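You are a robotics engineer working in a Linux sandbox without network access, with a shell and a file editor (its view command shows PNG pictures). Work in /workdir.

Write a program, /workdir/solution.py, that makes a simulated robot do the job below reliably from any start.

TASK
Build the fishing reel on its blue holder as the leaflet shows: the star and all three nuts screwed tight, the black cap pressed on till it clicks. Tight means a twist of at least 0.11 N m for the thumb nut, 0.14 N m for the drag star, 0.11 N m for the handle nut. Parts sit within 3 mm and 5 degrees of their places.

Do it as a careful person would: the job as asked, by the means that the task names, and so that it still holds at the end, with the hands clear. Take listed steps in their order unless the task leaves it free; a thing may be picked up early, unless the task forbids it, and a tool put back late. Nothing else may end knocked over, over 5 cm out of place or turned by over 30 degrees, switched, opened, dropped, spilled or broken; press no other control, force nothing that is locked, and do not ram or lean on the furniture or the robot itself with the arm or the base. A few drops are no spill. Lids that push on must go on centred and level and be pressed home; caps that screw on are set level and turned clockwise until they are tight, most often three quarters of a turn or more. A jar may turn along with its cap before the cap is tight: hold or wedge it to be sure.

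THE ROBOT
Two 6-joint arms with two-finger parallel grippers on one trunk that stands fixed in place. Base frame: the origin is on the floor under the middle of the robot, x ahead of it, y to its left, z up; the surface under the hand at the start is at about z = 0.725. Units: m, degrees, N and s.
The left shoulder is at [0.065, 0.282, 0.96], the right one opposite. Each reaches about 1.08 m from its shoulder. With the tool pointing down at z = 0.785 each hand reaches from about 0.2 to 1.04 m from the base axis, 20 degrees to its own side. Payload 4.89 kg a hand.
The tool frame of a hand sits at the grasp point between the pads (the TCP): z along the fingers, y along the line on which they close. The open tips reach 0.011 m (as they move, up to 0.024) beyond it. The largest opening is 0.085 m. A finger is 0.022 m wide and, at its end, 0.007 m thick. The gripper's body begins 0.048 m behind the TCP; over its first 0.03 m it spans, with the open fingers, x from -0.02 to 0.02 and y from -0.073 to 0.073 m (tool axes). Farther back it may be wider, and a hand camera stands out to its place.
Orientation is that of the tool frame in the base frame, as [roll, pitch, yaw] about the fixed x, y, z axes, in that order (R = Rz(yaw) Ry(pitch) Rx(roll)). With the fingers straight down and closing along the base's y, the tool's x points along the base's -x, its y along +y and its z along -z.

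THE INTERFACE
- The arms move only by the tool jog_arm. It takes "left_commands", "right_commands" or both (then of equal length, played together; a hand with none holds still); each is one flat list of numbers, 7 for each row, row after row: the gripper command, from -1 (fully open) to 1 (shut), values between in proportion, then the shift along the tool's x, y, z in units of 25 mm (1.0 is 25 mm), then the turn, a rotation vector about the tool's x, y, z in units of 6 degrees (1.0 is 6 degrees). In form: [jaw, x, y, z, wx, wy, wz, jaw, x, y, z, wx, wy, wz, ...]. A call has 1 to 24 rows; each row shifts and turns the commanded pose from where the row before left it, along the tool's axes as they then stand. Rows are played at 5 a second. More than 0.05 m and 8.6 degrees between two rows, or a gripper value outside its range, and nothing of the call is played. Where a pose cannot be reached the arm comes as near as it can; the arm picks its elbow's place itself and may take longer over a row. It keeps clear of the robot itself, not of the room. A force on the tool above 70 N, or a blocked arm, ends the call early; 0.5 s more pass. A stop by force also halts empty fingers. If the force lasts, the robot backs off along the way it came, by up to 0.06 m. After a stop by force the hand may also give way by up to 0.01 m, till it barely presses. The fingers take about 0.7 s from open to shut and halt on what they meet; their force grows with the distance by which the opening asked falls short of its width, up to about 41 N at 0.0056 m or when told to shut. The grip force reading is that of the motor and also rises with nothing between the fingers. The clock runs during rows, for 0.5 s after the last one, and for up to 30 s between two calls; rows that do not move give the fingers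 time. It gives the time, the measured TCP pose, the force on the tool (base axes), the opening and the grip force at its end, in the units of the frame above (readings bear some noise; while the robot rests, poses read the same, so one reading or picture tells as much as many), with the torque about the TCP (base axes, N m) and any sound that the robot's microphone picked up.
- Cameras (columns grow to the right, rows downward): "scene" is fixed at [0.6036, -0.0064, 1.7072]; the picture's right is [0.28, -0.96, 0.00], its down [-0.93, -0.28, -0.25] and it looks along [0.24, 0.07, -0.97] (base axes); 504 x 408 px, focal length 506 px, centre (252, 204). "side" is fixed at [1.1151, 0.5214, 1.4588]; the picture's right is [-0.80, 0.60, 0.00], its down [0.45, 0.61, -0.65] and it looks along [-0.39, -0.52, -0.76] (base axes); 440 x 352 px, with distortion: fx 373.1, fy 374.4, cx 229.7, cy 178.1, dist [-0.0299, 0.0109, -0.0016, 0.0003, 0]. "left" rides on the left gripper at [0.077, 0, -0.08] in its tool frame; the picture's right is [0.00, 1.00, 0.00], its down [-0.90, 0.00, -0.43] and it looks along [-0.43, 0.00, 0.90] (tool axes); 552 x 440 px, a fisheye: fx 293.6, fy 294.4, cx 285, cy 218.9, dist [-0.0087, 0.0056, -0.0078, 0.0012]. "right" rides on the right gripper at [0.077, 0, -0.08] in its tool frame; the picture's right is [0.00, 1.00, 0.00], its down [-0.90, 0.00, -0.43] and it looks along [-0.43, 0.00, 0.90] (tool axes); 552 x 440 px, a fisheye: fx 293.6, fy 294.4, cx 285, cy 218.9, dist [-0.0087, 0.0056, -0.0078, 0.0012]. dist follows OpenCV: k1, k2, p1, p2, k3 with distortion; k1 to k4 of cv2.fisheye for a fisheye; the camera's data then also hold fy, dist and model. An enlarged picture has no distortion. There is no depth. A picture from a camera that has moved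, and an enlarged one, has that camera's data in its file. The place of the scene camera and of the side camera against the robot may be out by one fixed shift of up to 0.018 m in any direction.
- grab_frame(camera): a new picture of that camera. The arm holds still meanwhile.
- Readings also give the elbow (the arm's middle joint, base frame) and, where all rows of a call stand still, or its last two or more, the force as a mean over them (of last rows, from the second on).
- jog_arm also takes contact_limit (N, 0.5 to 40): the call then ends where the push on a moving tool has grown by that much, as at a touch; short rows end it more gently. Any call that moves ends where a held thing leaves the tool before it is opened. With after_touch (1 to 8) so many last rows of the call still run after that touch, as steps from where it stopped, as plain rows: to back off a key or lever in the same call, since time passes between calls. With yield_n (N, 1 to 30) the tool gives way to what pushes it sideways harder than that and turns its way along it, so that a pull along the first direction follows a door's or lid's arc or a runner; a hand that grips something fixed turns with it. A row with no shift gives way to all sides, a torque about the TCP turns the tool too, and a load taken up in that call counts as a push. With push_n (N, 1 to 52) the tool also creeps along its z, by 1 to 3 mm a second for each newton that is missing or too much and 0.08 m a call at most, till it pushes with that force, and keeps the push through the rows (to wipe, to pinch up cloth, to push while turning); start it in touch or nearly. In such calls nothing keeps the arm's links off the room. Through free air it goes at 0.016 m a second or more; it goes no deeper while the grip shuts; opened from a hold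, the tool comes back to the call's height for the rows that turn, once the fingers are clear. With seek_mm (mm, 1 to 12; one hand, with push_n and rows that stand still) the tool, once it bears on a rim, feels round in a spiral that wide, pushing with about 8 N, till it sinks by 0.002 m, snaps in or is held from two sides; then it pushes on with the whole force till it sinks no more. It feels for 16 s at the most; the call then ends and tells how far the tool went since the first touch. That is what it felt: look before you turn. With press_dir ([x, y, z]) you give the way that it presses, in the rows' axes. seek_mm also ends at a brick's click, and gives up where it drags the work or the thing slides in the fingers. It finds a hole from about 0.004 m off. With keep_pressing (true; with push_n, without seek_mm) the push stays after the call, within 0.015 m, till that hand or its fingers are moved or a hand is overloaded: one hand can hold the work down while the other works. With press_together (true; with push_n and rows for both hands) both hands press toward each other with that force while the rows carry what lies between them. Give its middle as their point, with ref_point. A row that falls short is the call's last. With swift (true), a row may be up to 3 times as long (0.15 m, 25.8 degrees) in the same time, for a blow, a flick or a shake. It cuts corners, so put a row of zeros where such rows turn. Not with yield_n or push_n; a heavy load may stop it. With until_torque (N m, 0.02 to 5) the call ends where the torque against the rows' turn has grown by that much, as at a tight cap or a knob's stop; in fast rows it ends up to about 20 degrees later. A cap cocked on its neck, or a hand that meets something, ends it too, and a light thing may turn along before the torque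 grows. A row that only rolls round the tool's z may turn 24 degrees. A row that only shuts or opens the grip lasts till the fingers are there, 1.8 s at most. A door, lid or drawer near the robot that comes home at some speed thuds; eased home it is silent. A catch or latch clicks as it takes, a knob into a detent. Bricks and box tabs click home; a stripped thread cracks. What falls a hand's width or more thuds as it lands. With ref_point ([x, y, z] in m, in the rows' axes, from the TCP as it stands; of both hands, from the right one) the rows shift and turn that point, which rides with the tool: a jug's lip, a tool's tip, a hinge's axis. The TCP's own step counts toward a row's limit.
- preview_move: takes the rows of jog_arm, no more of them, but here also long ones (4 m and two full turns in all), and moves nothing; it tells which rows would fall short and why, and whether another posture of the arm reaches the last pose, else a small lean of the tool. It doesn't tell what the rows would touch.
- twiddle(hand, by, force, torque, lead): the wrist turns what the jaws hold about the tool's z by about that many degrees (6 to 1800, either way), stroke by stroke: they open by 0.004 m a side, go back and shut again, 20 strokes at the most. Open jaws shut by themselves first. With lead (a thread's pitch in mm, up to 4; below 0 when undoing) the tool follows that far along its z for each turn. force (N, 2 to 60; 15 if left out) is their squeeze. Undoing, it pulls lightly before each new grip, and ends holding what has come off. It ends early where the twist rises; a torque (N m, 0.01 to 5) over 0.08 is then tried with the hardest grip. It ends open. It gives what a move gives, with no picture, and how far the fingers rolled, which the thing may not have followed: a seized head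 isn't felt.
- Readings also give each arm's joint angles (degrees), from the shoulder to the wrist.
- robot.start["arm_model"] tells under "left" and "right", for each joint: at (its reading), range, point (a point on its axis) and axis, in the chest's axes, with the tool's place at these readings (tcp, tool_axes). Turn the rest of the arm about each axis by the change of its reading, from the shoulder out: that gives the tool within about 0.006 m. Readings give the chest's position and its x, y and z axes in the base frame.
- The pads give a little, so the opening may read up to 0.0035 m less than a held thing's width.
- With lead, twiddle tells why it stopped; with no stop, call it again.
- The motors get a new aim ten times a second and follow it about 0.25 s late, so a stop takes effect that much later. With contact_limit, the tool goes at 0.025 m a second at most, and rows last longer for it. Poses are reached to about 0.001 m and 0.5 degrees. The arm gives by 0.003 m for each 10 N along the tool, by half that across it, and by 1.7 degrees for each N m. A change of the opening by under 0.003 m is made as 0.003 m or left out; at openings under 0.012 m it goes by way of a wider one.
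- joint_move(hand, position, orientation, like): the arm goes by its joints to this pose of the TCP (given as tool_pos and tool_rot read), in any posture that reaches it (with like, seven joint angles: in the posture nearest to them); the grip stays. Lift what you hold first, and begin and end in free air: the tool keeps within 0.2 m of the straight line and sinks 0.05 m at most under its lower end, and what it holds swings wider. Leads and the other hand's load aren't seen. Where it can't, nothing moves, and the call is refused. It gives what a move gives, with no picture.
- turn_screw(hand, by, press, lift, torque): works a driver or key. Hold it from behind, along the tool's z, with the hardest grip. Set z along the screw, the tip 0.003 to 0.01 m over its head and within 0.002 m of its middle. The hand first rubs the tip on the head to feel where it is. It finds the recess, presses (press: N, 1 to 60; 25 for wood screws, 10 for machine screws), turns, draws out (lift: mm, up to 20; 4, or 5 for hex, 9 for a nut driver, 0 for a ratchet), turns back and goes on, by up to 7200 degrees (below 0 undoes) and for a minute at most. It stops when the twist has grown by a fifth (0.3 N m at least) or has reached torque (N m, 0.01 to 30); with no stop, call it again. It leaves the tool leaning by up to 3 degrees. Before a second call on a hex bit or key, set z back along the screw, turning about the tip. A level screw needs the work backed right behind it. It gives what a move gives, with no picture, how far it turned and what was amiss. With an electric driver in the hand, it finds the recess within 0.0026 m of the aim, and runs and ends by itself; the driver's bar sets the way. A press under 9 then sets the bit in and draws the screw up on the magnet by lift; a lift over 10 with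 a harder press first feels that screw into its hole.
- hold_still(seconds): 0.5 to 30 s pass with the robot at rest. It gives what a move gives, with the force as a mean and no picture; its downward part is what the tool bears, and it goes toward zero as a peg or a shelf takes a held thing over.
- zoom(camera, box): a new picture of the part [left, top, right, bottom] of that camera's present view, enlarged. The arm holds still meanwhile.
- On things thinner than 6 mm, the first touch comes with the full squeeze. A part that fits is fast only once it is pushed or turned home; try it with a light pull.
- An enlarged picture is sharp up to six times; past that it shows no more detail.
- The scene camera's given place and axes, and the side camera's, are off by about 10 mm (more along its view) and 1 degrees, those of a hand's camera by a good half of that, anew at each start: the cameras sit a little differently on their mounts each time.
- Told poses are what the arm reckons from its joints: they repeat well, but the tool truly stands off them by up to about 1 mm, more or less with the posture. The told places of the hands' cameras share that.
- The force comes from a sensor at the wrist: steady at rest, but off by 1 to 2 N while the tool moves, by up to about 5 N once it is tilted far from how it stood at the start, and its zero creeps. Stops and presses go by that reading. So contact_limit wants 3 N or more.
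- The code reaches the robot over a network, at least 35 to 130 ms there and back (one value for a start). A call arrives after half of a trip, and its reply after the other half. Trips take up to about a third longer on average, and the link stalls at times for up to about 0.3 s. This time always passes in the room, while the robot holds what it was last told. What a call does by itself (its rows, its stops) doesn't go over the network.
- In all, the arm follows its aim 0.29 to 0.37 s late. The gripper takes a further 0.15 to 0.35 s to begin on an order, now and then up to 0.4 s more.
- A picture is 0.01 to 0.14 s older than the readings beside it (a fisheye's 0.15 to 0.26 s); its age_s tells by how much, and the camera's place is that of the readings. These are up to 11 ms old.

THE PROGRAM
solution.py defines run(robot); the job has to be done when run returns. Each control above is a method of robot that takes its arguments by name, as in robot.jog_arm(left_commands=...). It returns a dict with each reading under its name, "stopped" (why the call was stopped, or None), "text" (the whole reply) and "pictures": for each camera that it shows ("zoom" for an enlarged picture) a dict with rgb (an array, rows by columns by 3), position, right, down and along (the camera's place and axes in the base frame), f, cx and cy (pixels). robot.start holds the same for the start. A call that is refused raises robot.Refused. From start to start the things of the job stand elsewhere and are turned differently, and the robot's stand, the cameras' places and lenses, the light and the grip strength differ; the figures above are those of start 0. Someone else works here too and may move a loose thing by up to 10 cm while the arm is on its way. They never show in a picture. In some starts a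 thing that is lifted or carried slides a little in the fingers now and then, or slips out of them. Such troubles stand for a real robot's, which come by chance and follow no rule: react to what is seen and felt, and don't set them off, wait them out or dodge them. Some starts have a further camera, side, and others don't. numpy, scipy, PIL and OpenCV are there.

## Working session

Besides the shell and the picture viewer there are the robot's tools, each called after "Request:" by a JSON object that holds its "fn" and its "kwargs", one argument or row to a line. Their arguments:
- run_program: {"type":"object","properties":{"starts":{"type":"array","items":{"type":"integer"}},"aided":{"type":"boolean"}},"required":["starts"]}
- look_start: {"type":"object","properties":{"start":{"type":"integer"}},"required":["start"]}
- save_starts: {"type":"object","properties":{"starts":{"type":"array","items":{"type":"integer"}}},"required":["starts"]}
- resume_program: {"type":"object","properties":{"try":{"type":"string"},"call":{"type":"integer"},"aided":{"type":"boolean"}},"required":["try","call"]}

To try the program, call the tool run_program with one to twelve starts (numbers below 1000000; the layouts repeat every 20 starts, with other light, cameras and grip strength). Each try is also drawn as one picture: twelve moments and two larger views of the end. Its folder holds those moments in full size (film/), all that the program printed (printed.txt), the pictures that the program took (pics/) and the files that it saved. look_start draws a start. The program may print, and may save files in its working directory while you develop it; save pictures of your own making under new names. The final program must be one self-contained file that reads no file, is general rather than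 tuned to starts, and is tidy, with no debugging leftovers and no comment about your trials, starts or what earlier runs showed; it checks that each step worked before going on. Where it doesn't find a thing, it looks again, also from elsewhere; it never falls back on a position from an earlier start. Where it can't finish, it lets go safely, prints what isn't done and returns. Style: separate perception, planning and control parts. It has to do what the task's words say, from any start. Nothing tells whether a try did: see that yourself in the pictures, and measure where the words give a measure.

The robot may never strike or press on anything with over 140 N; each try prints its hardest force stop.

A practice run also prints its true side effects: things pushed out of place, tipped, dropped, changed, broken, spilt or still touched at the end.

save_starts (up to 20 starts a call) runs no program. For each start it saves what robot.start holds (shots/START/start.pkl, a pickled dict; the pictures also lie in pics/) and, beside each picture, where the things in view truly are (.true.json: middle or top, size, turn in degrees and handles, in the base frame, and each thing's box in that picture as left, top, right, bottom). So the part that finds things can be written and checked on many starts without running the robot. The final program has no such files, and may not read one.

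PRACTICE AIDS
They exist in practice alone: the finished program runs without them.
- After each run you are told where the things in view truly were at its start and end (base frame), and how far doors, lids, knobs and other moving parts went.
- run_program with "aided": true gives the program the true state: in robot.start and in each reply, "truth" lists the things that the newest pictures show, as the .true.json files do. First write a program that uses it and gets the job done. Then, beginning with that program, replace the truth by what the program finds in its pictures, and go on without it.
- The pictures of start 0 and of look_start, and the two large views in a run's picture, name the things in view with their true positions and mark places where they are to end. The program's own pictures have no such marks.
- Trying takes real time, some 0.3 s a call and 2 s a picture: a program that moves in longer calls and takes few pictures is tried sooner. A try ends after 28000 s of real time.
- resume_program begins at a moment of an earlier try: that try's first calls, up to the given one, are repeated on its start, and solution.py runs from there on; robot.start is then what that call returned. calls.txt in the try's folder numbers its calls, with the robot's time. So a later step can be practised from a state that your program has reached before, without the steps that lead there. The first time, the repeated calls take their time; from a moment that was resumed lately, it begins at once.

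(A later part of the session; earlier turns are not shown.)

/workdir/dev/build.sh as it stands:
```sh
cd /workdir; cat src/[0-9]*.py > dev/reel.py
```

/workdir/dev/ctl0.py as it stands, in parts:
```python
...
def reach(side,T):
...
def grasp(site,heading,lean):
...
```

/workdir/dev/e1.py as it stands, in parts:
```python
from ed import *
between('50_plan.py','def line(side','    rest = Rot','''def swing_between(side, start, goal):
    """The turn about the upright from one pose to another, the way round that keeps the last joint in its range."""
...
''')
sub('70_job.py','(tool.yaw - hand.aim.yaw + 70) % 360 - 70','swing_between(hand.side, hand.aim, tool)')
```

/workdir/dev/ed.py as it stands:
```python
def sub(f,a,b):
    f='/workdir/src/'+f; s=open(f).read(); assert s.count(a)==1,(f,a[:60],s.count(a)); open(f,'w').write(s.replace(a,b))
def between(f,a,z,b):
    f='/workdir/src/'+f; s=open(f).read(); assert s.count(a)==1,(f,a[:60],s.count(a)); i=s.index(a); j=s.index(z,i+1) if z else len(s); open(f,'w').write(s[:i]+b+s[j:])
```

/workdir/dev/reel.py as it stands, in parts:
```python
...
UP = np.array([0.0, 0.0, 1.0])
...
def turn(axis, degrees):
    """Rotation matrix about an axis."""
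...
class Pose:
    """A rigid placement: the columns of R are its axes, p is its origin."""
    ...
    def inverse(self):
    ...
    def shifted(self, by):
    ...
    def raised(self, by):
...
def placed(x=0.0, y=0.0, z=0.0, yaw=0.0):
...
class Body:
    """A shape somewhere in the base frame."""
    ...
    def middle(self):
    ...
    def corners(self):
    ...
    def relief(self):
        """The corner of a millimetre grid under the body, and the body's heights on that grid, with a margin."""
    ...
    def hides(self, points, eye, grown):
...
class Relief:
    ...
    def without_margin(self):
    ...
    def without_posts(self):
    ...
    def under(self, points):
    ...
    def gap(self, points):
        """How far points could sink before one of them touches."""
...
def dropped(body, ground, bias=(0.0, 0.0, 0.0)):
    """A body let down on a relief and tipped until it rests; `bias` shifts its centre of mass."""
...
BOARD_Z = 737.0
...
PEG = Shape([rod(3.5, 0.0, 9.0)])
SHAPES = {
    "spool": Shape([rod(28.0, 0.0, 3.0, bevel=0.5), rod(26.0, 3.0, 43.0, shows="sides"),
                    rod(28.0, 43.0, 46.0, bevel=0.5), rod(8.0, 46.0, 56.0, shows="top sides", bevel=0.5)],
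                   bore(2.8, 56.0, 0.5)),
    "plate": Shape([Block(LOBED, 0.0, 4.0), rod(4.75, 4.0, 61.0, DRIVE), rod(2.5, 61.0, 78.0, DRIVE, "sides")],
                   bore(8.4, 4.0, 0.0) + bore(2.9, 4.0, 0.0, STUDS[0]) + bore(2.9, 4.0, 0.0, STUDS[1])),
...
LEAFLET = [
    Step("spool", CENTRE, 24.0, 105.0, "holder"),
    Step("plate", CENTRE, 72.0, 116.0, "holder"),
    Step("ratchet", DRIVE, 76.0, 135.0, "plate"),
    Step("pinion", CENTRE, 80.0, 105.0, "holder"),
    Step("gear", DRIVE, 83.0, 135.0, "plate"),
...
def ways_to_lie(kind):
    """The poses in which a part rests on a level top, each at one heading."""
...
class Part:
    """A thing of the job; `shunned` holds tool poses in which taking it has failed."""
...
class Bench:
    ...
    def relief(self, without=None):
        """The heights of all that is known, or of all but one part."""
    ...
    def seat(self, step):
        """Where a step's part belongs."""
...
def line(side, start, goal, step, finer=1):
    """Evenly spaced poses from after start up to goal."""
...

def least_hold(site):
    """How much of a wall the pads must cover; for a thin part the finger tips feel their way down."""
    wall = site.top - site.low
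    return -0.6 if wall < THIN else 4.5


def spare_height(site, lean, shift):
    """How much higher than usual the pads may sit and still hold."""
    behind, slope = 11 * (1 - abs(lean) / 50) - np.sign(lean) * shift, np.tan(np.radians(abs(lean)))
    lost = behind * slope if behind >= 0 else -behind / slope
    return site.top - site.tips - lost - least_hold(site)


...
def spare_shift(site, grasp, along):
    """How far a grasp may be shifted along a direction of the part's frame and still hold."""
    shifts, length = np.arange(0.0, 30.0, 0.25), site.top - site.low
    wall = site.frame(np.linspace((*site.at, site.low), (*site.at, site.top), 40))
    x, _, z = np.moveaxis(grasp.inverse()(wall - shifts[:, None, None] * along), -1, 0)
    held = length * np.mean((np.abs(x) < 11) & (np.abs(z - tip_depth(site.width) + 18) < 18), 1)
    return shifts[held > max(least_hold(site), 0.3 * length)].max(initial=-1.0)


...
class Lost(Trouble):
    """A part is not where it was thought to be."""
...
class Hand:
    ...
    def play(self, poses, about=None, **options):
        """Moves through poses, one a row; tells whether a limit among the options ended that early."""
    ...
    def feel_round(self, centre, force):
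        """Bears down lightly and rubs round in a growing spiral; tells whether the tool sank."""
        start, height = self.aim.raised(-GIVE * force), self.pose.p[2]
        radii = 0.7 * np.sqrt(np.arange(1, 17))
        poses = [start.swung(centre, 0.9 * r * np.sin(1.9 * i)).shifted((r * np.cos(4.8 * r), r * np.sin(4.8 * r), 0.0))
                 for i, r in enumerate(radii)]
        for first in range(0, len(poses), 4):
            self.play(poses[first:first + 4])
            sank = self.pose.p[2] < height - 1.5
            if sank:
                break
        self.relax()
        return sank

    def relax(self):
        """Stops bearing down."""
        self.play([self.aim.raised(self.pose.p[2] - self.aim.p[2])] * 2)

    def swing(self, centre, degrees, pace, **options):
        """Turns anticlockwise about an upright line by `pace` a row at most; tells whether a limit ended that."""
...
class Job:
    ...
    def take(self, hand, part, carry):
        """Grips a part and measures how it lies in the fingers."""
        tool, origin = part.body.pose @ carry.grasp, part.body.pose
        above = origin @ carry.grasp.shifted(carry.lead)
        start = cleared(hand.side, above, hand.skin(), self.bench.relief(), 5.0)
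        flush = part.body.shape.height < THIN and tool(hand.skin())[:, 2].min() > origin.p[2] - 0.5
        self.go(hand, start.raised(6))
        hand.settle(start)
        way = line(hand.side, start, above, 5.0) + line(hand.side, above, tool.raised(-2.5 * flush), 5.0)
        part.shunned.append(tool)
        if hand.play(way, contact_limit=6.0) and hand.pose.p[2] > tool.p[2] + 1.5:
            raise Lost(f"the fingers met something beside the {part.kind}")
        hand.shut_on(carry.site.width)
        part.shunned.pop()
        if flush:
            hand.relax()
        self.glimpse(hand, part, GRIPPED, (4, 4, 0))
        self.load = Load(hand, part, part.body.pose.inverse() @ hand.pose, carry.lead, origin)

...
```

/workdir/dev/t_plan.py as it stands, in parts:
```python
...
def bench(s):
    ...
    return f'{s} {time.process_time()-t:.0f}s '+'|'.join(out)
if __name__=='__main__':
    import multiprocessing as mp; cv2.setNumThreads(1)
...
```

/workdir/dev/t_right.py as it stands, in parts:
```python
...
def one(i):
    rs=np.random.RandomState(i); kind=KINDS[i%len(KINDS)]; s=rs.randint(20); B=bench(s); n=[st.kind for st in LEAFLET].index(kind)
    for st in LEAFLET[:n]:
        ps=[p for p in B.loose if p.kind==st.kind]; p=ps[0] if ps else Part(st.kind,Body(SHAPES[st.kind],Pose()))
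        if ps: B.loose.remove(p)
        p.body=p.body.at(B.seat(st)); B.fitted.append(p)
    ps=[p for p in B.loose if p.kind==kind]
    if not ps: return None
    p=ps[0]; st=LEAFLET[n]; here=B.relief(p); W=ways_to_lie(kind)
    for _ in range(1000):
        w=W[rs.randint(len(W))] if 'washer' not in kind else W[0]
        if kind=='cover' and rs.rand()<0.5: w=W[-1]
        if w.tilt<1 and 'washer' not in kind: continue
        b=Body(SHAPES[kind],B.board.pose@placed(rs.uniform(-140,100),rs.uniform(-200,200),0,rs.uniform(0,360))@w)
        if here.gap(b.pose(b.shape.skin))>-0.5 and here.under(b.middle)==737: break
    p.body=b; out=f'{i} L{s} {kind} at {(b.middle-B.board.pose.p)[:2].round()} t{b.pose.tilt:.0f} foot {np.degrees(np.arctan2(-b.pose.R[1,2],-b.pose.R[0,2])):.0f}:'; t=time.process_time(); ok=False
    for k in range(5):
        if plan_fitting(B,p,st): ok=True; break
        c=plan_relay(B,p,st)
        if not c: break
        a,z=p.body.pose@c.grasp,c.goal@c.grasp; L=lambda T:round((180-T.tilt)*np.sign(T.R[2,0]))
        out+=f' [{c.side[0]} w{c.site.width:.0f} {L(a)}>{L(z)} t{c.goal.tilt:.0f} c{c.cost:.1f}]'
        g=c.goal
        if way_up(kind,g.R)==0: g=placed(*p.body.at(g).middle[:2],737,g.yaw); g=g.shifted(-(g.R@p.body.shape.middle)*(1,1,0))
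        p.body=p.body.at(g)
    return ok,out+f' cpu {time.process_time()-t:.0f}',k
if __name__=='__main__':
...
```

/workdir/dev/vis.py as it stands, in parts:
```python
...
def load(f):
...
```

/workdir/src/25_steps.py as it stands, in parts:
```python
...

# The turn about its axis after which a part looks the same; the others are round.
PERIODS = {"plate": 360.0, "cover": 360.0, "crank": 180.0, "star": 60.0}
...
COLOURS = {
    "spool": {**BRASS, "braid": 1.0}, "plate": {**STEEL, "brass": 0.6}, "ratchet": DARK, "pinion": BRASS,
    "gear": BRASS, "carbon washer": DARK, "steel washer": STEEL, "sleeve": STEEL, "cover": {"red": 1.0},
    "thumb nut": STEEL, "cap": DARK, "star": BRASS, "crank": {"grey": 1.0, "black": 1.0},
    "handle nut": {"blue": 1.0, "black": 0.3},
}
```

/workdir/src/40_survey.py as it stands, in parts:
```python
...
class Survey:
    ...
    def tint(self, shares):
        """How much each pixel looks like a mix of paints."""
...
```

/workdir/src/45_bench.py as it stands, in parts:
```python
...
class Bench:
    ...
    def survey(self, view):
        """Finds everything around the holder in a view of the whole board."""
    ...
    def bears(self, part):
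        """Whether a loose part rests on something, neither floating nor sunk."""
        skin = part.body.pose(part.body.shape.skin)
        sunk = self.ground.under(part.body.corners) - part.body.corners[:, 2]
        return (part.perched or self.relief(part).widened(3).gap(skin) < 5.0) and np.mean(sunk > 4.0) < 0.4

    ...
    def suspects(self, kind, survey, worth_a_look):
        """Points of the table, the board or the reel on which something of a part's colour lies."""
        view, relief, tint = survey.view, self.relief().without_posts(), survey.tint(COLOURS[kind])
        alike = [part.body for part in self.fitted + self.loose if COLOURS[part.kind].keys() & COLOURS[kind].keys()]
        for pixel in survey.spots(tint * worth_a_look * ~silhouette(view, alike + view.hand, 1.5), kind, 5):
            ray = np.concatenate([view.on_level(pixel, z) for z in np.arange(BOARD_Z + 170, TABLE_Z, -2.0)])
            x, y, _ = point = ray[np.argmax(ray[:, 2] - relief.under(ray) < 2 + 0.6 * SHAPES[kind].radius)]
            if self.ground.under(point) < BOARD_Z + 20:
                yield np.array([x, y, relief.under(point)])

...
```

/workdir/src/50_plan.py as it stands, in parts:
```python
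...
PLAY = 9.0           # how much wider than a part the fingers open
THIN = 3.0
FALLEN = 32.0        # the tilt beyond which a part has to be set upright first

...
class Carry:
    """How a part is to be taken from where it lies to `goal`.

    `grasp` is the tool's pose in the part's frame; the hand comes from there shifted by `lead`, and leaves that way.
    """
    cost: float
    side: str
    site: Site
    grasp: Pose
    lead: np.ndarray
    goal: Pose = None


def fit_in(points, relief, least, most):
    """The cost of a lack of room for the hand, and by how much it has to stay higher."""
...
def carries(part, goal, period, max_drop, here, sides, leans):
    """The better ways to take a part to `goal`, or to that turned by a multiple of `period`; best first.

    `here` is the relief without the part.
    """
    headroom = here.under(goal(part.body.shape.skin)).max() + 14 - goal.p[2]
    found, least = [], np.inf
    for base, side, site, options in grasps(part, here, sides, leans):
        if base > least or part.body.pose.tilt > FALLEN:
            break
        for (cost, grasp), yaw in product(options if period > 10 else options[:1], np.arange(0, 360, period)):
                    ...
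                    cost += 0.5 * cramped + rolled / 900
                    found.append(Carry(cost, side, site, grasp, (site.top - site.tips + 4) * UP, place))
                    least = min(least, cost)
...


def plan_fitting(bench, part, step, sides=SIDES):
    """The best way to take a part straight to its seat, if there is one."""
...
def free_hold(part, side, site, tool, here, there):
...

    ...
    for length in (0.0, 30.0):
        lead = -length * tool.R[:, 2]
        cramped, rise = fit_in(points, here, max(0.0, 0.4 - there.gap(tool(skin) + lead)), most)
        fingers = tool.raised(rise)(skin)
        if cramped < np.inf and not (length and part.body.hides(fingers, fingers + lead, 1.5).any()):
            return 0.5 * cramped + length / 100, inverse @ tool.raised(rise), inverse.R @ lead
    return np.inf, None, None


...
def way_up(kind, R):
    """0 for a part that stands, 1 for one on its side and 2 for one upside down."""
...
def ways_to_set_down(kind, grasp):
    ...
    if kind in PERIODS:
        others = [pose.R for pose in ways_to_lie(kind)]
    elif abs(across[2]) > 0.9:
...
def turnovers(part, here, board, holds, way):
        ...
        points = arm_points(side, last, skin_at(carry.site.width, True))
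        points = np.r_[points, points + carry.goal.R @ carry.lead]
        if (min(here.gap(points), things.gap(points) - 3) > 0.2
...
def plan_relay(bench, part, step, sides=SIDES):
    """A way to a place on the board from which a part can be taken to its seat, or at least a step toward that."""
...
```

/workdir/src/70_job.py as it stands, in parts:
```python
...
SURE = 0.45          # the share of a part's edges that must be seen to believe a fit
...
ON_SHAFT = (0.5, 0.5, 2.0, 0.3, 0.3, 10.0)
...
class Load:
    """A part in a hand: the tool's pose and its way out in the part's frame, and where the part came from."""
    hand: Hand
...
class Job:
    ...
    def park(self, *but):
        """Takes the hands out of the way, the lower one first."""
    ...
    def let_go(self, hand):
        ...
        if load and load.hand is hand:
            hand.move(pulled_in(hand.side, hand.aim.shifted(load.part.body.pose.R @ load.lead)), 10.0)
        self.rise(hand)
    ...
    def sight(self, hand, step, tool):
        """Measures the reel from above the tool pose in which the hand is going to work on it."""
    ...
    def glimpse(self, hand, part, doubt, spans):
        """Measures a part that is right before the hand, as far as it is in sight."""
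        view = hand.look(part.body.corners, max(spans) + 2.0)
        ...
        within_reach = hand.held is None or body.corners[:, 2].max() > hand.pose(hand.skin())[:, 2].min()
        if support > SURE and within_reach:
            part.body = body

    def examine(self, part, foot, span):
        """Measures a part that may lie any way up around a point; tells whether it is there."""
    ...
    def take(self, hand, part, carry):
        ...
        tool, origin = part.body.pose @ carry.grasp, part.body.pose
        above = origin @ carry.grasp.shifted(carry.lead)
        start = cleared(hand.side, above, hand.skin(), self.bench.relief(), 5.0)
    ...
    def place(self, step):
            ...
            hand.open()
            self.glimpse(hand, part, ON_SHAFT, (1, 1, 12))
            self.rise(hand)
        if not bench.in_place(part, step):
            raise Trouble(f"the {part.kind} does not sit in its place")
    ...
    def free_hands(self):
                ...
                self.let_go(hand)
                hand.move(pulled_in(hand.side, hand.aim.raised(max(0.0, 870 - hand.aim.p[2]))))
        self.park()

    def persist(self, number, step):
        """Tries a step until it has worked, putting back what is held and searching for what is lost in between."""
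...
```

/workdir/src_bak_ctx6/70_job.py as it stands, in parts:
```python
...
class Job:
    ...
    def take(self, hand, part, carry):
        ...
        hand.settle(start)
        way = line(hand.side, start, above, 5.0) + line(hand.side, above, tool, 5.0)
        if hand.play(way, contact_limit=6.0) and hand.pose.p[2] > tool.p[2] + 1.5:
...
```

```bash
cd /workdir/dev; python3 - <<'E'
from ed import *
sub('50_plan.py','''    `grasp` is the tool's pose in the part's frame; the hand comes from there shifted by `lead`, and leaves that way.
''','''    `grasp` is the tool's pose in the part's frame.  The hand comes from, and leaves toward, its own point `lead`.
''')
sub('50_plan.py','(site.top - site.tips + 4) * UP, place))','(site.top - site.tips + 4) * grasp.R[2], place))')
sub('50_plan.py','''        lead = -length * tool.R[:, 2]
        cramped, rise = fit_in(points, here, max(0.0, 0.4 - there.gap(tool(skin) + lead)), most)
        fingers = tool.raised(rise)(skin)
        if cramped < np.inf and not (length and part.body.hides(fingers, fingers + lead, 1.5).any()):
            return 0.5 * cramped + length / 100, inverse @ tool.raised(rise), inverse.R @ lead
''','''        lead = -length * UP
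        cramped, rise = fit_in(points, here, max(0.0, 0.4 - there.gap(tool(skin + lead))), most)
        hold = tool.raised(rise)
        if cramped < np.inf and not (length and part.body.hides(hold(skin), hold(skin + lead), 1.5).any()):
            return 0.5 * cramped + length / 100, inverse @ hold, lead
''')
sub('50_plan.py','points + carry.goal.R @ carry.lead]','points + last.R @ carry.lead]')
sub('70_job.py','''the tool's pose and its way out in the part's frame, and where the part came from."""''','''the tool's pose in the part's frame, the hand's way out, and where the part came from."""''')
sub('70_job.py','hand.aim.shifted(load.part.body.pose.R @ load.lead)','hand.aim @ Pose(p=load.lead)')
sub('70_job.py','origin @ carry.grasp.shifted(carry.lead)','tool @ Pose(p=carry.lead)')
sub('70_job.py','''max(0.0, 870 - hand.aim.p[2]))))
        self.park()
''','''max(0.0, 870 - hand.aim.p[2]))))
        self.load = None
        self.park()
''')
E
sh build.sh; cat > t_right2.py <<'E'
# plans the recovery of parts dropped anyhow on their way, with perfect perception
from t_plan import *
import multiprocessing as mp, traceback
cv2.setNumThreads(1)
def setup(i):
    rs=np.random.RandomState(i); kind=KINDS[i%len(KINDS)]; s=rs.randint(20); B=bench(s); n=[st.kind for st in LEAFLET].index(kind)
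    B.pegs=[Body(PEG,placed(*p.body.pose.p[:2],737)) for p in B.loose if p.perched]
    for st in LEAFLET[:n]:
        ps=[p for p in B.loose if p.kind==st.kind]; p=ps[0] if ps else Part(st.kind,Body(SHAPES[st.kind],Pose()))
        if ps: B.loose.remove(p)
        p.body=p.body.at(B.seat(st)); B.fitted.append(p)
    ps=[p for p in B.loose if p.kind==kind]
    if not ps: return None
    p=ps[0]; st=LEAFLET[n]; here=B.relief(p); ground=here.without_margin()
    for _ in range(300):
        at=p.body.pose.p+rs.rand()*(B.holder.body.pose.p-p.body.pose.p)+rs.randn(3)*40*(1,1,0)
        b=Body(SHAPES[kind],Pose(Rotation.random(random_state=rs).as_matrix(),at))
        for _ in range(4): b=dropped(b,ground)
        c=b.pose(b.shape.centre)
        if b.corners[:,2].min()<748 and np.linalg.norm(dropped(b,ground).middle-b.middle)<0.5 and b.pose.tilt>3 and here.under(c)<780: break
    p.body=b; return s,B,p,st
def one(i):
    x=setup(i)
    if not x: return None
    s,B,p,st=x; b=p.body; kind=p.kind
    out=f'{i} L{s} {kind} at {(b.middle-B.board.pose.p).round()} t{b.pose.tilt:.0f} foot {np.degrees(np.arctan2(-b.pose.R[1,2],-b.pose.R[0,2])):.0f}:'; t=time.process_time(); ok=False
    for k in range(5):
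        if plan_fitting(B,p,st): ok=True; break
        c=plan_relay(B,p,st)
        if not c: break
        a,z=p.body.pose@c.grasp,c.goal@c.grasp; L=lambda T:round((180-T.tilt)*np.sign(T.R[2,0]))
        out+=f' [{c.side[0]} w{c.site.width:.0f} {L(a)}>{L(z)} t{c.goal.tilt:.0f} c{c.cost:.1f}]'
        g=c.goal
        if way_up(kind,g.R)==0: g=placed(*p.body.at(g).middle[:2],737,g.yaw); g=g.shifted(-(g.R@p.body.shape.middle)*(1,1,0))
        p.body=p.body.at(g)
    return ok,out+f' cpu {time.process_time()-t:.0f}',k
if __name__=='__main__':
    KINDS=sys.argv[1].split(',')
    with mp.Pool(2) as P: R=[r for r in P.map(one,range(int(sys.argv[2])),1) if r]
    for ok,o,k in R:
        if not ok or len(sys.argv)>3: print('ok ' if ok else 'FAIL',o)
    print(len(R),sum(r[0] for r in R),np.bincount([r[2] for r in R if r[0]]))
E
time python3 t_right2.py spool,plate,cover,crank 80 v | cut -c1-170
```

```text
ok  0 L12 spool at [21. 67. 34.] t75 foot 81: [l w55 -9>56 t10 c2.1] cpu 2
ok  1 L5 plate at [-61. -61.  53.] t5 foot -170: cpu 1
ok  2 L8 cover at [  32. -216.   27.] t9 foot 174: cpu 1
ok  3 L10 crank at [  25. -206.    9.] t90 foot 147: [r w18 42>-48 t0 c3.2] cpu 3
ok  4 L14 spool at [-31.  86.  37.] t67 foot -2: [r w55 -55>12 t0 c0.8] cpu 4
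ok  5 L3 plate at [ 51. 301.   4.] t137 foot -114: [l w10 65>-56 t16 c2.9] cpu 4
ok  6 L10 cover at [  47. -107.   21.] t162 foot 93: [r w80 61>-12 t90 c4.4] [r w80 66>-24 t0 c2.1] cpu 10
ok  7 L15 crank at [-114. -228.    9.] t90 foot -15: [r w18 -54>36 t0 c2.5] cpu 2
ok  8 L3 spool at [-77.  62.  33.] t90 foot 9: [r w55 -60>30 t0 c1.1] cpu 3
ok  9 L1 plate at [ -5. 177.  50.] t18 foot 172: cpu 1
ok  10 L9 cover at [-91. -94.  32.] t141 foot -54: [r w80 -63>62 t28 c5.8] cpu 3
ok  11 L16 crank at [  24. -111.    9.] t90 foot 159: [r w18 -6>-6 t90 c4.4] [r w18 60>-30 t0 c2.5] cpu 11
ok  12 L11 spool at [  2. 100.  28.] t90 foot 106: [l w55 18>-52 t20 c2.7] cpu 2
ok  13 L18 plate at [69. 47. 11.] t130 foot 132: [r w10 36>-64 t32 c7.1] cpu 3
ok  14 L11 cover at [ -56. -109.   37.] t90 foot -120: [r w80 18>-44 t28 c3.4] cpu 2
ok  15 L8 crank at [-40. -45.  17.] t111 foot -140: [r w18 -36>54 t180 c12.5] [r w18 66>-63 t90 c7.5] [r w18 -54>36 t0 c2.5] cpu 53
ok  16 L9 spool at [ 28. 137.  29.] t153 foot -53: [l w55 -45>18 t90 c2.4] [r w55 -54>36 t0 c1.1] cpu 8
ok  17 L15 plate at [  1. 264.  36.] t92 foot -23: [l w10 -50>26 t16 c1.9] cpu 4
ok  18 L10 cover at [ 121. -142.   40.] t42 foot -2: [r w18 -42>0 t0 c1.0] cpu 5
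ok  19 L14 crank at [  4. -70.  15.] t90 foot -52: [r w18 -31>60 t180 c11.9] [r w18 66>-63 t90 c7.5] [r w18 66>-24 t0 c2.5] cpu 51
ok  20 L3 spool at [67. 92. 28.] t90 foot -108: [l w55 48>-42 t0 c1.5] cpu 2
ok  21 L9 plate at [ 15. 191.  27.] t106 foot -62: [l w10 58>-32 t16 c2.0] cpu 4
ok  22 L4 cover at [107. -67.  43.] t90 foot 167: [r w80 28>-56 t28 c5.6] cpu 2
ok  23 L19 crank at [  16. -138.    9.] t90 foot 86: [r w18 66>-24 t0 c2.7] cpu 3
ok  24 L2 spool at [27. 85. 33.] t11 foot -98: cpu 1
ok  25 L4 plate at [58. 85. 45.] t9 foot -117: cpu 1
ok  26 L6 cover at [ 84. -52.  21.] t180 foot -159: [r w80 30>-70 t90 c7.0] [r w80 66>-24 t0 c2.1] cpu 9
ok  27 L19 crank at [  -8. -136.    9.] t90 foot 98: [r w18 66>-24 t0 c2.6] cpu 3
ok  28 L1 spool at [ 32. 109.  28.] t90 foot -113: [l w55 30>-50 t10 c1.9] cpu 2
FAIL 29 L19 plate at [109.  87.  57.] t35 foot 6: cpu 6
ok  30 L5 cover at [  60. -182.   21.] t163 foot -120: [r w80 -14>60 t90 c5.5] [r w80 -54>36 t0 c2.4] cpu 12
ok  31 L18 crank at [   6. -372.   -3.] t90 foot 80: [r w18 66>-24 t0 c2.6] cpu 3
ok  32 L11 spool at [ 63. 113.  28.] t90 foot -103: [l w55 30>-50 t10 c1.9] cpu 2
ok  33 L7 plate at [ 37. 178.  21.] t114 foot 16: [l w10 61>-38 t16 c2.7] cpu 3
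ok  34 L1 cover at [ -31. -174.   32.] t18 foot -79: cpu 1
ok  35 L9 crank at [ -54. -127.    9.] t90 foot 109: [r w18 66>-24 t0 c2.5] cpu 4
ok  36 L5 spool at [ 92. 122.  29.] t154 foot 92: [r w55 -46>18 t90 c2.3] [r w55 -54>36 t0 c1.1] cpu 9
ok  37 L15 plate at [104. 211.  56.] t32 foot -1: cpu 1
ok  38 L1 cover at [ 35. -82.  42.] t90 foot -107: [r w80 -11>70 t14 c4.5] cpu 2
ok  39 L9 crank at [ -33. -206.    9.] t90 foot -111: [r w18 42>-48 t0 c3.0] cpu 3
ok  40 L6 spool at [98. 53. 29.] t153 foot 95: [r w55 -18>54 t90 c3.4] [r w55 -54>36 t0 c1.1] cpu 10
ok  41 L0 plate at [24. 75. 63.] t71 foot -83: [l w10 53>-18 t0 c1.4] cpu 5
ok  42 L6 cover at [  68. -185.   42.] t90 foot 107: [r w80 55>-36 t0 c3.0] cpu 3
ok  43 L4 crank at [  -9. -156.    9.] t90 foot -39: [r w18 -48>42 t0 c2.9] cpu 3
ok  44 L3 spool at [-17. -79.  33.] t78 foot -50: [r w55 32>-48 t0 c2.5] cpu 3
ok  45 L11 plate at [ 22. 237.  47.] t14 foot 171: cpu 0
ok  46 L5 cover at [ 68. -88.  33.] t18 foot 22: cpu 1
ok  47 L7 crank at [ 110. -127.   15.] t58 foot -152: [r w18 14>64 t8 c4.0] cpu 1
ok  48 L0 spool at [98. 44. 29.] t153 foot -68: [l w55 -57>6 t90 c3.2] [r w55 66>-24 t0 c1.3] cpu 10
ok  49 L10 plate at [-20. 129.  22.] t114 foot 51: [l w10 66>-32 t16 c2.7] cpu 4
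ok  50 L16 cover at [  74. -138.   21.] t162 foot -146: [r w80 -12>6 t180 c6.5] [r w80 54>-36 t90 c4.9] [r w80 66>-24 t0 c2.4] cpu 24
ok  51 L5 crank at [  28. -226.    9.] t90 foot -134: [r w18 36>-46 t8 c4.0] cpu 2
ok  52 L11 spool at [98. 98. 28.] t180 foot -25: [r w55 -48>42 t90 c2.4] [r w55 -54>36 t0 c1.1] cpu 8
ok  53 L5 plate at [90. 78. 57.] t35 foot -136: [l w10 -3>-36 t0 c0.8] cpu 4
ok  54 L15 cover at [  16. -133.   21.] t180 foot -6: [r w80 30>-60 t90 c6.2] [r w80 36>-40 t14 c2.5] cpu 6
ok  55 L13 crank at [-33. -82.  42.] t52 foot 99: [r w18 28>-24 t0 c1.9] cpu 5
ok  56 L4 spool at [ 72. 119.  28.] t90 foot -66: [l w55 -36>44 t10 c1.8] cpu 2
ok  57 L15 plate at [35. 96. 44.] t7 foot -113: cpu 0
ok  58 L3 cover at [ 15. -95.  21.] t162 foot -52: [r w80 -8>66 t90 c5.4] [r w80 -54>36 t0 c2.3] cpu 10
ok  59 L17 crank at [ -3. -57.  23.] t171 foot -80: [r w18 9>0 t180 c9.2] [r w18 66>-63 t90 c7.4] [r w18 66>-24 t0 c2.4] cpu 58
ok  60 L13 spool at [ 48. 107.  28.] t90 foot -129: [l w55 30>-50 t10 c2.1] cpu 4
ok  61 L3 plate at [ 52. 110.  26.] t107 foot -121: [l w10 48>-44 t16 c2.6] cpu 3
ok  62 L18 cover at [ -76. -124.   30.] t16 foot -57: cpu 2
ok  63 L12 crank at [ 64. -76.   9.] t90 foot 138: [r w18 44>-48 t0 c3.9] cpu 2
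ok  64 L4 spool at [ -8. 133.  28.] t90 foot -20: [l w55 -48>32 t10 c1.5] cpu 3
ok  65 L14 plate at [-67.  97.  12.] t128 foot -9: [l w10 -56>56 t16 c2.6] cpu 5
ok  66 L19 cover at [ 22. -77.  36.] t127 foot -73: [r w80 -5>-42 t90 c4.6] [r w80 36>-40 t14 c2.4] cpu 10
ok  67 L3 crank at [ -14. -171.    9.] t90 foot 61: [r w18 66>-24 t0 c2.7] cpu 3
ok  68 L18 spool at [ 11. 112.  29.] t154 foot 140: [l w55 16>-48 t90 c2.6] [r w55 66>-24 t0 c1.2] cpu 9
ok  69 L11 plate at [116. 278.  17.] t118 foot -166: [l w10 23>4 t106 c5.4] [r w10 34>-56 t16 c2.4] cpu 13
ok  70 L14 cover at [  18. -171.   41.] t90 foot 136: [r w80 -45>48 t180 c8.3] [r w80 -54>36 t90 c4.7] [r w80 66>-24 t0 c2.4] cpu 30
ok  71 L11 crank at [-48. -59.  15.] t99 foot 9: [r w18 -57>42 t0 c3.3] cpu 3
ok  72 L19 spool at [-81.  57.  29.] t153 foot 22: [r w55 -63>70 t20 c4.4] cpu 2
ok  73 L18 plate at [109. 121.  56.] t35 foot 1: [l w10 -23>12 t0 c0.5] cpu 8
ok  74 L9 cover at [  79. -140.   21.] t163 foot -159: [r w80 14>-60 t90 c6.3] [r w80 42>-34 t14 c2.4] cpu 8
ok  75 L16 crank at [  83. -172.    9.] t90 foot -132: [r w18 -30>60 t180 c11.4] [r w18 -54>66 t90 c7.7] [r w18 66>-24 t0 c2.7] cpu 46
ok  76 L1 spool at [ -5. 103.  28.] t90 foot -73: [l w55 66>-24 t0 c1.5] cpu 3
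ok  77 L11 plate at [ 35. 284.  44.] t7 foot -44: cpu 1
ok  78 L5 cover at [77. 54. 37.] t121 foot -6: [l w80 -13>18 t90 c4.0] [r w80 -48>28 t14 c2.3] cpu 9
ok  79 L10 crank at [  43. -111.   14.] t180 foot 39: [r w18 66>-63 t90 c7.6] [r w18 -54>36 t0 c2.5] cpu 10
80 79 [12 44 17  6]
real	5m19.550s
user	10m10.757s
sys	0m1.336s
```

```bash
cd /workdir/dev; python3 - <<'E'
from ed import *
sub('50_plan.py','others = [pose.R for pose in ways_to_lie(kind)]','others = [pose.R @ turn(UP, yaw) for pose in ways_to_lie(kind) for yaw in np.arange(0, 360, PERIODS[kind])]')
sub('45_bench.py','''        view, relief, tint = survey.view, self.relief().without_posts(), survey.tint(COLOURS[kind])
''','''        view, tint = survey.view, survey.tint(COLOURS[kind])
        relief, ground = self.relief().without_posts(), self.ground.without_posts()
''')
sub('45_bench.py','if self.ground.under(point) < BOARD_Z + 20:','if ground.under(point) <= BOARD_Z:')
sub('45_bench.py','''        """Whether a loose part rests on something, neither floating nor sunk."""
        skin = part.body.pose(part.body.shape.skin)
''','''        """Whether a loose part rests on something: not floating, not sunk, and not on a thin edge."""
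        if part.body.shape.height < THIN and part.body.pose.tilt > 60:
            return False
        skin = part.body.pose(part.body.shape.skin)
''')
sub('50_plan.py','THIN = 3.0\n','')
sub('25_steps.py','''# The turn about its axis after''','''THIN = 3.0     # parts lower than this are washers
# The turn about its axis after''')
sub('70_job.py','''        """Measures a part that is right before the hand, as far as it is in sight."""''','''        """Measures a part that is right before the hand, as far as it is in sight; returns the support of the fit."""''')
sub('70_job.py','''        if support > SURE and within_reach:
            part.body = body
''','''        if support > SURE and within_reach:
            part.body = body
        return support
''')
sub('70_job.py','''            self.glimpse(hand, part, ON_SHAFT, (1, 1, 12))
            self.rise(hand)
''','''            support = self.glimpse(hand, part, ON_SHAFT, (1, 1, 12))
            self.rise(hand)
            if support < SURE / 2:
                raise Lost(f"the {part.kind} is not to be seen on its shaft")
''')
E
sh build.sh; cat > t_r5.py <<'E'
import t_right2
from t_right2 import *
t_right2.KINDS='spool,plate,cover,crank'.split(',')
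if __name__=='__main__':
    with mp.Pool(2) as P: R=[r for r in P.map(one,list(map(int,sys.argv[1:])),1) if r]
    for ok,o,k in R: print(ok,o)
E
time python3 t_r5.py 15 19 75 59 79 11; sed -n 1,200p ../src/40_survey.py
```

```text
True 15 L8 crank at [-40. -45.  17.] t111 foot -140: [r w18 -36>54 t180 c12.5] [r w18 66>-63 t90 c7.5] [r w18 -54>36 t0 c2.5] cpu 48
True 19 L14 crank at [  4. -70.  15.] t90 foot -52: [r w18 10>6 t90 c4.9] [r w18 -54>36 t0 c2.6] cpu 11
True 75 L16 crank at [  83. -172.    9.] t90 foot -132: [r w18 -12>-12 t90 c4.7] [r w18 66>-24 t0 c2.6] cpu 10
True 59 L17 crank at [ -3. -57.  23.] t171 foot -80: [r w18 9>0 t180 c9.2] [r w18 66>-63 t90 c7.4] [r w18 66>-24 t0 c2.4] cpu 49
True 79 L10 crank at [  43. -111.   14.] t180 foot 39: [r w18 66>-63 t90 c7.6] [r w18 -54>36 t0 c2.5] cpu 8
True 11 L16 crank at [  24. -111.    9.] t90 foot 159: [r w18 -6>-6 t90 c4.4] [r w18 60>-30 t0 c2.5] cpu 9


def top_view(view, image, corner, size, step=1.0):
    """An image of a view as laid on the level of a pose; rows run along the pose's x and columns along its y."""
    cells = np.float32(rectangle(0, 100, 0, 100))
    pixels = np.float32(view.project(corner(at_height(step * cells, 0.0))))
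    return cv2.warpPerspective(image, cv2.getPerspectiveTransform(pixels, cells[:, ::-1].copy()), size[::-1])


def find_holder(view, around, span):
    """The holder's rough place: a red disc in a blue square."""
    rgb, valid = (top_view(view, image, placed(*(around[:2] - span), BOARD_Z + 18), (int(span),) * 2, 2.0)
                  for image in (view.rgb, view.valid))
    valid = valid > 0
    r, g, b = np.moveaxis(np.log(np.float32(rgb) + 8), -1, 0)
    radius = 2.0 * np.hypot(*np.mgrid[-32:33, -32:33])
    red, blue = (np.maximum(0, cv2.filter2D(valid * (tint - np.median(tint[valid])), -1, area / area.sum()))
                 for tint, area in ((r - g, radius < 38), (b - (r + g) / 2, (radius > 42) & (radius < 56))))
    score = red * blue
    return placed(*(around[:2] - span + 2.0 * np.array(np.unravel_index(score.argmax(), score.shape))), BOARD_Z)


def fit_holder(view, rough):
    """The holder's pose as one view has it, starting from a rough place."""
    body = Body(HOLDER, rough)
    body = search([view], body, [], (18, 18, 24), 3.0)[1]
    body = search([view], body, [], (3, 3, 5), 0.7)[1]
    for slack in (2.0, 0.9):
        support, body = refine([view], body, [], (10, 10, 10, 1.5, 1.5, 3.0), slack=slack)
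    return support, body.pose


def fit_camera(view, board):
    """The true pose of a camera that looks down on the whole board."""
    rough = Body(Shape(BOARD.blocks + NEST.blocks + HOLDER.blocks[:3]), find_holder(view, board.pose.p, 120.0))
    fits = [search([view], rough.at(rough.pose @ placed(yaw=yaw)), [], (15, 15, 42), 3.0)
            for yaw in np.arange(-2, 2.1, 0.5)]
    body = max(fits, key=lambda fit: fit[0])[1]
    for slack in (4.0, 2.0, 0.9):
        support, body = refine([view], body, [], (20, 20, 20, 1.0, 1.0, 2.0), slack=slack)
    return support, board.pose @ body.pose.inverse() @ view.camera


def silhouette(view, bodies, margin=0.0):
    """The pixels that some bodies cover."""
    mask = np.zeros(view.valid.shape, np.uint8)
    for body in bodies:
        for b in body.shape.blocks:
            corners = body.pose(np.r_[at_height(b.outline, b.low), at_height(b.outline, b.high)])
            outline = cv2.convexHull(np.int32(np.clip(view.project(corners), -9999, 9999)))
            cv2.fillConvexPoly(mask, outline, 1)
            if margin:
                cv2.polylines(mask, [outline], True, 1, min(200, 1 + int(2 * margin * view.scale(body.middle))))
    return mask > 0


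class Survey:
    """Searches one view of the table, by colour first and then by edges."""

    def __init__(self, view, board):
        self.view, self.board = view, board
        self.scale = view.f / np.linalg.norm(view.camera.p - view.on_level(view.centre, BOARD_Z))
        self.tones = np.log(cv2.GaussianBlur(np.float32(view.rgb), (0, 0), 1.0) + 6)
        wood = silhouette(view, [board]) & ~silhouette(view, view.hand) & (view.valid > 0)
        r, g, b = np.moveaxis(self.tones - np.median(self.tones[wood], 0), -1, 0)
        self.paint, least = np.zeros_like(view.valid), np.full_like(g, np.inf)
        for number, (u, v, w) in enumerate(PAINTS.values()):
            miss = (r - g - u) ** 2 + (b - g - v) ** 2 + 0.09 * (g - w) ** 2
            self.paint[miss < least], least = number, np.minimum(miss, least)
        self.plain = (self.paint < 2) & (least < 0.04) & (view.valid > 0)

    def tint(self, shares):
        """How much each pixel looks like a mix of paints."""
        return np.float32([shares.get(name, 0.0) for name in PAINTS])[self.paint] * self.view.valid

    def clutter(self, bodies):
        """The cells of a relief that other things take up around the board, or that are out of sight."""
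        free = self.plain | silhouette(self.view, [self.board, *bodies], 2.0)
        taken = 1 - top_view(self.view, np.uint8(free), placed(*Relief.ORIGIN, TABLE_Z), Relief.SIZE)
        for operation, size in ((cv2.MORPH_OPEN, 5), (cv2.MORPH_CLOSE, 9), (cv2.MORPH_OPEN, 17)):
            taken = cv2.morphologyEx(taken, operation, np.ones((size, size)))
        return taken > 0

    def pegs(self, bodies):
        """Small things that stand on the board."""
        free = silhouette(self.view, [self.board]) & ~silhouette(self.view, bodies, 1.0) & (self.view.valid > 0)
        free = cv2.erode(np.float32(free), np.ones((5, 5)))
        warmth = free * (self.tones @ np.float32([2, -1, -1]))
        fine, coarse = (cv2.GaussianBlur(warmth, (0, 0), blur) / (cv2.GaussianBlur(free, (0, 0), blur) + 1e-3)
                        for blur in (1.1 * self.scale, 5.0 * self.scale))
        contrast = (fine - coarse) * cv2.erode(free, np.ones((3, 3)))
        peaks = (contrast == cv2.dilate(contrast, np.ones((int(9 * self.scale),) * 2))) & (contrast > 0.15)
        tops = self.view.on_level(np.argwhere(peaks)[:, ::-1], BOARD_Z + 6)
        return [Body(PEG, placed(*top[:2], BOARD_Z)) for top in tops]

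    def large_things(self):
        """The pixels of whatever is wider than any part."""
        shrink = 0.25 / self.scale
        taken = cv2.resize(np.uint8(~self.plain), None, fx=shrink, fy=shrink, interpolation=cv2.INTER_AREA)
        taken = cv2.morphologyEx(taken, cv2.MORPH_CLOSE, disc(1))
        taken = cv2.dilate(cv2.erode(taken, disc(13), borderValue=1), disc(14))
        return cv2.resize(taken, self.plain.shape[::-1], interpolation=cv2.INTER_NEAREST) > 0

    def changes(self, earlier):
        """The pixels that are not as in an earlier view from the same place."""
        rgb, known = earlier.laid_on(self.view)
        difference = self.tones - np.log(cv2.GaussianBlur(np.float32(rgb), (0, 0), 1.0) + 6)
        changed = np.uint8((np.abs(difference - np.median(difference[known], 0)).max(2) > 0.18) | ~known)
        return cv2.morphologyEx(changed, cv2.MORPH_OPEN, disc(2)) > 0

    def spots(self, tint, kind, count):
        """The pixels at which patches of a colour and of about a part's size stand out most."""
        shrink = min(1.0, 12 / (np.ptp(SHAPES[kind].corners[:, 1]) * self.scale))
        small = cv2.resize(tint, None, fx=shrink, fy=shrink, interpolation=cv2.INTER_AREA)
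        score = cv2.GaussianBlur(small, (0, 0), 3.5) - 1.5 * cv2.GaussianBlur(small, (0, 0), 8.0)
        peaks = np.argwhere((score == cv2.dilate(score, np.ones((7, 7)))) & (score > 0.015))
        return (peaks[np.argsort(-score[tuple(peaks.T)])[:count], ::-1] + 0.5) / shrink - 0.5

    def likeness(self, body, tint, covered):
        """How well a body's outline holds a patch of its colour, with nothing but board and table around it."""
        seen = ~covered & (self.view.valid > 0)
        inside, rim, around = (silhouette(self.view, [body], margin) & seen for margin in (0, 1, 4))
        around &= ~rim
        return tint[inside].sum() / (inside.sum() + 40) - 0.6 * (~self.plain[around]).sum() / (around.sum() + 40)

    def fit_at(self, kind, pixel, ground, others):
        """The fits of a standing part around a pixel."""
        shape, view, fits = SHAPES[kind], self.view, []
        perch = PERCHES.get(kind, 0.0)
        level = min(BOARD_Z, ground.under(view.on_level(pixel, BOARD_Z + shape.centre[2]))[0])
        span, step = 0.9 * shape.radius, max(0.8, shape.radius / 18)
        for pose in at_all_headings(kind, [Pose()]):
            centre = pose(shape.centre)
            body = Body(shape, pose.shifted(view.on_level(pixel, level + centre[2])[0] - centre))
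            fits.append(search([view], body, others, (span, span, 0), step))
        for _, body in sorted(fits, key=lambda fit: -fit[0])[:3]:
            lying = [body] + [dropped(body, ground, bias) for bias in 4 * FACES[:36:9]]
            for i, body in enumerate(lying):
                if all(angle_between(body.pose, other.pose) > 2 for other in lying[:i]):
                    if body.pose.tilt < 1 and body.pose.p[2] > BOARD_Z - 1:
                        body = body.at(body.pose.raised(perch))
                    body = search([view], body, others, (7, 7, 0), 0.8)[1]
                    yield refine([view], body, others, (3, 3, 0.2, 0.3, 0.3, 5), slack=1.5)

    def find(self, kinds, ground, others):
        """Standing parts of the given kinds, one for each entry where it is seen."""
        missing, found = list(kinds), []
        aside = self.large_things()
        for least in (0.45, 0.36, 0.28):
            known = others + [part.body for part in found]
            covered, fits = silhouette(self.view, known + self.view.hand, 0.8), []
            for kind in set(missing):
                tint = self.tint(COLOURS[kind]) * ~covered
                for pixel in self.spots(tint * ~aside, kind, 8 if SHAPES[kind].radius < 20 else 5):
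                    near = [b for b in known if np.linalg.norm(self.view.project(b.middle) - pixel) < 140 * self.scale]
                    for support, body in self.fit_at(kind, pixel, ground, near):
                        score = support * self.likeness(body, tint, covered) - 0.04 * (body.pose.tilt > 30)
                        fits.append((score, kind, body))
            for score, kind, body in sorted(fits, key=lambda fit: -fit[0]):
                if score > least and kind in missing:
                    outline = silhouette(self.view, [body])
                    taken = silhouette(self.view, [part.body for part in found], 0.8)
                    if taken[outline].mean() < 0.6 and covered[outline].mean() < 0.85:
                        missing.remove(kind)
                        found.append(Part(kind, body))
        return found
real	1m11.961s
user	2m18.285s
sys	0m0.392s
```

```bash
cd /workdir/dev; python3 - <<'E'
from ed import *
between('50_plan.py','def least_hold(','def spare_height(','''def least_hold(site):
    """How far below the top of a wall the finger tips must reach."""
    return min(4.5, site.top - site.low + 2.2)


''')
sub('50_plan.py','shifts[held > max(least_hold(site), 0.3 * length)]','shifts[held > np.clip(least_hold(site), 0.3 * length, 0.9 * length)]')
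sub('70_job.py','''        flush = part.body.shape.height < THIN and tool(hand.skin())[:, 2].min() > origin.p[2] - 0.5
''','')
sub('70_job.py','line(hand.side, above, tool.raised(-2.5 * flush), 5.0)','line(hand.side, above, tool, 5.0)')
sub('70_job.py','''        if flush:
            hand.relax()
''','')
sub('60_control.py','''        self.relax()
        return sank

    def relax(self):
        """Stops bearing down."""
        self.play([self.aim.raised(self.pose.p[2] - self.aim.p[2])] * 2)
''','''        self.play([self.aim.raised(self.pose.p[2] - self.aim.p[2])] * 2)
        return sank
''')
E
sh build.sh; grep -n "relax\|THIN" reel.py; time python3 t_plan.py $(seq 0 19) | cut -c1-330; python3 t_fake.py 6 2>&1 | tail -5
```

```text
452:THIN = 3.0     # parts lower than this are washers
1048:        if part.body.shape.height < THIN and part.body.pose.tilt > 60:
1964:        if body.shape.height < THIN:
0 27s pin l12 c1.6|cov RELAY r12 [-70. 160.] t0 l0|thu r3 |thu l3 |cap r9 c1.7 [l0]|sta r6 |han l0 [l0 315]
1 30s EARLY sleeve r0|thu r0 |thu l0 |cap r0 [r0]|sta r0 |han r0 
2 29s thu r0 |thu l6 |cap r0 [r0]|sta r0 |han r0 
3 24s thu r0 |thu r0 |cap r0 [r0]|sta r0 [r0 315]|han r0 [r0 315]
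4 24s cov r12|thu l0 |thu l0 |cap l0 [l0]|sta l0 |han l0 
5 24s pin l3 c1.6|thu l0 |thu r0 |cap r0 [r0]|sta r0 |han r0 
6 24s thu l0 |thu l0 |cap r0 [r0]|sta r0 |han r0 
7 25s spo r30 c2.2|pla l30 c1.6|rat r12|gea r24 c1.7|sle r18 c3.6|cov r12|thu r0 |thu r9 [r12 130]|cap r6 [r6]|sta r3 |han r3 
8 27s pla l12|gea l12|cov r9 c1.5|thu r0 |thu r18 |cap r0 [r0]|sta r0 |han r0 
9 25s thu r0 |thu r3 |cap r0 [r0]|sta r0 |han r0 
10 30s EARLY thumb nut r0 c2.3|thu l0 |thu l0 |cap l0 [r0]|sta r0 |han r0 
11 26s thu l0 |thu r0 [l0 315]|cap r0 [r0]|sta r0 |han r0 
12 36s EARLY thumb nut r3|sle r0 c2.0|thu r0 |thu r0 |cap r0 [r0]|sta r0 |han r0 
13 26s thu l6 |thu r0 [l0 315]|cap r0 [r0]|sta r0 |han r0 
14 27s rat l12|gea l12|car l12|ste l12|car l12|ste l12|sle l12|cov r30 c2.6|thu l0 |thu l12 [l12 95]|cap l30 c2.3 [l9]|sta r18 [l18 150]|cra r24 c1.7|han l9 [l18 140]
15 30s spo l18 c1.7|pla l18|pin r3 c2.4|gea r12|thu r9 |thu r3 |cap r0 [r0]|sta r0 |han r0 
16 32s spo l18 c2.0|pla l24|rat r18 c1.5|pin r12 c1.7|gea l24 c1.6|car r18 c1.6|cov RELAY r18 [-60. 200.] t0 l30 c2.2|thu r3 |thu r12 [r12 85]|cap r9 c1.7 [r9]|sta r6 |han r6 [r9 155]
17 31s spo l18 c1.7|pla l18|pin r3 c1.7|gea r12|thu r0 |thu r3 |cap RELAY FAIL NONE [r0]|sta r0 |han r0 
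18 32s thu l0 |thu r0 |cap r0 [r0]|sta r0 |han r0 
19 44s thu l0 |thu RELAY FAIL NONE |cap r0 [l0]|sta r0 |han l0 
6 calls 840 sim 1194 contact 111 cpu 71 fitted 17 {}
real	5m1.814s
user	9m36.631s
sys	0m0.303s
```

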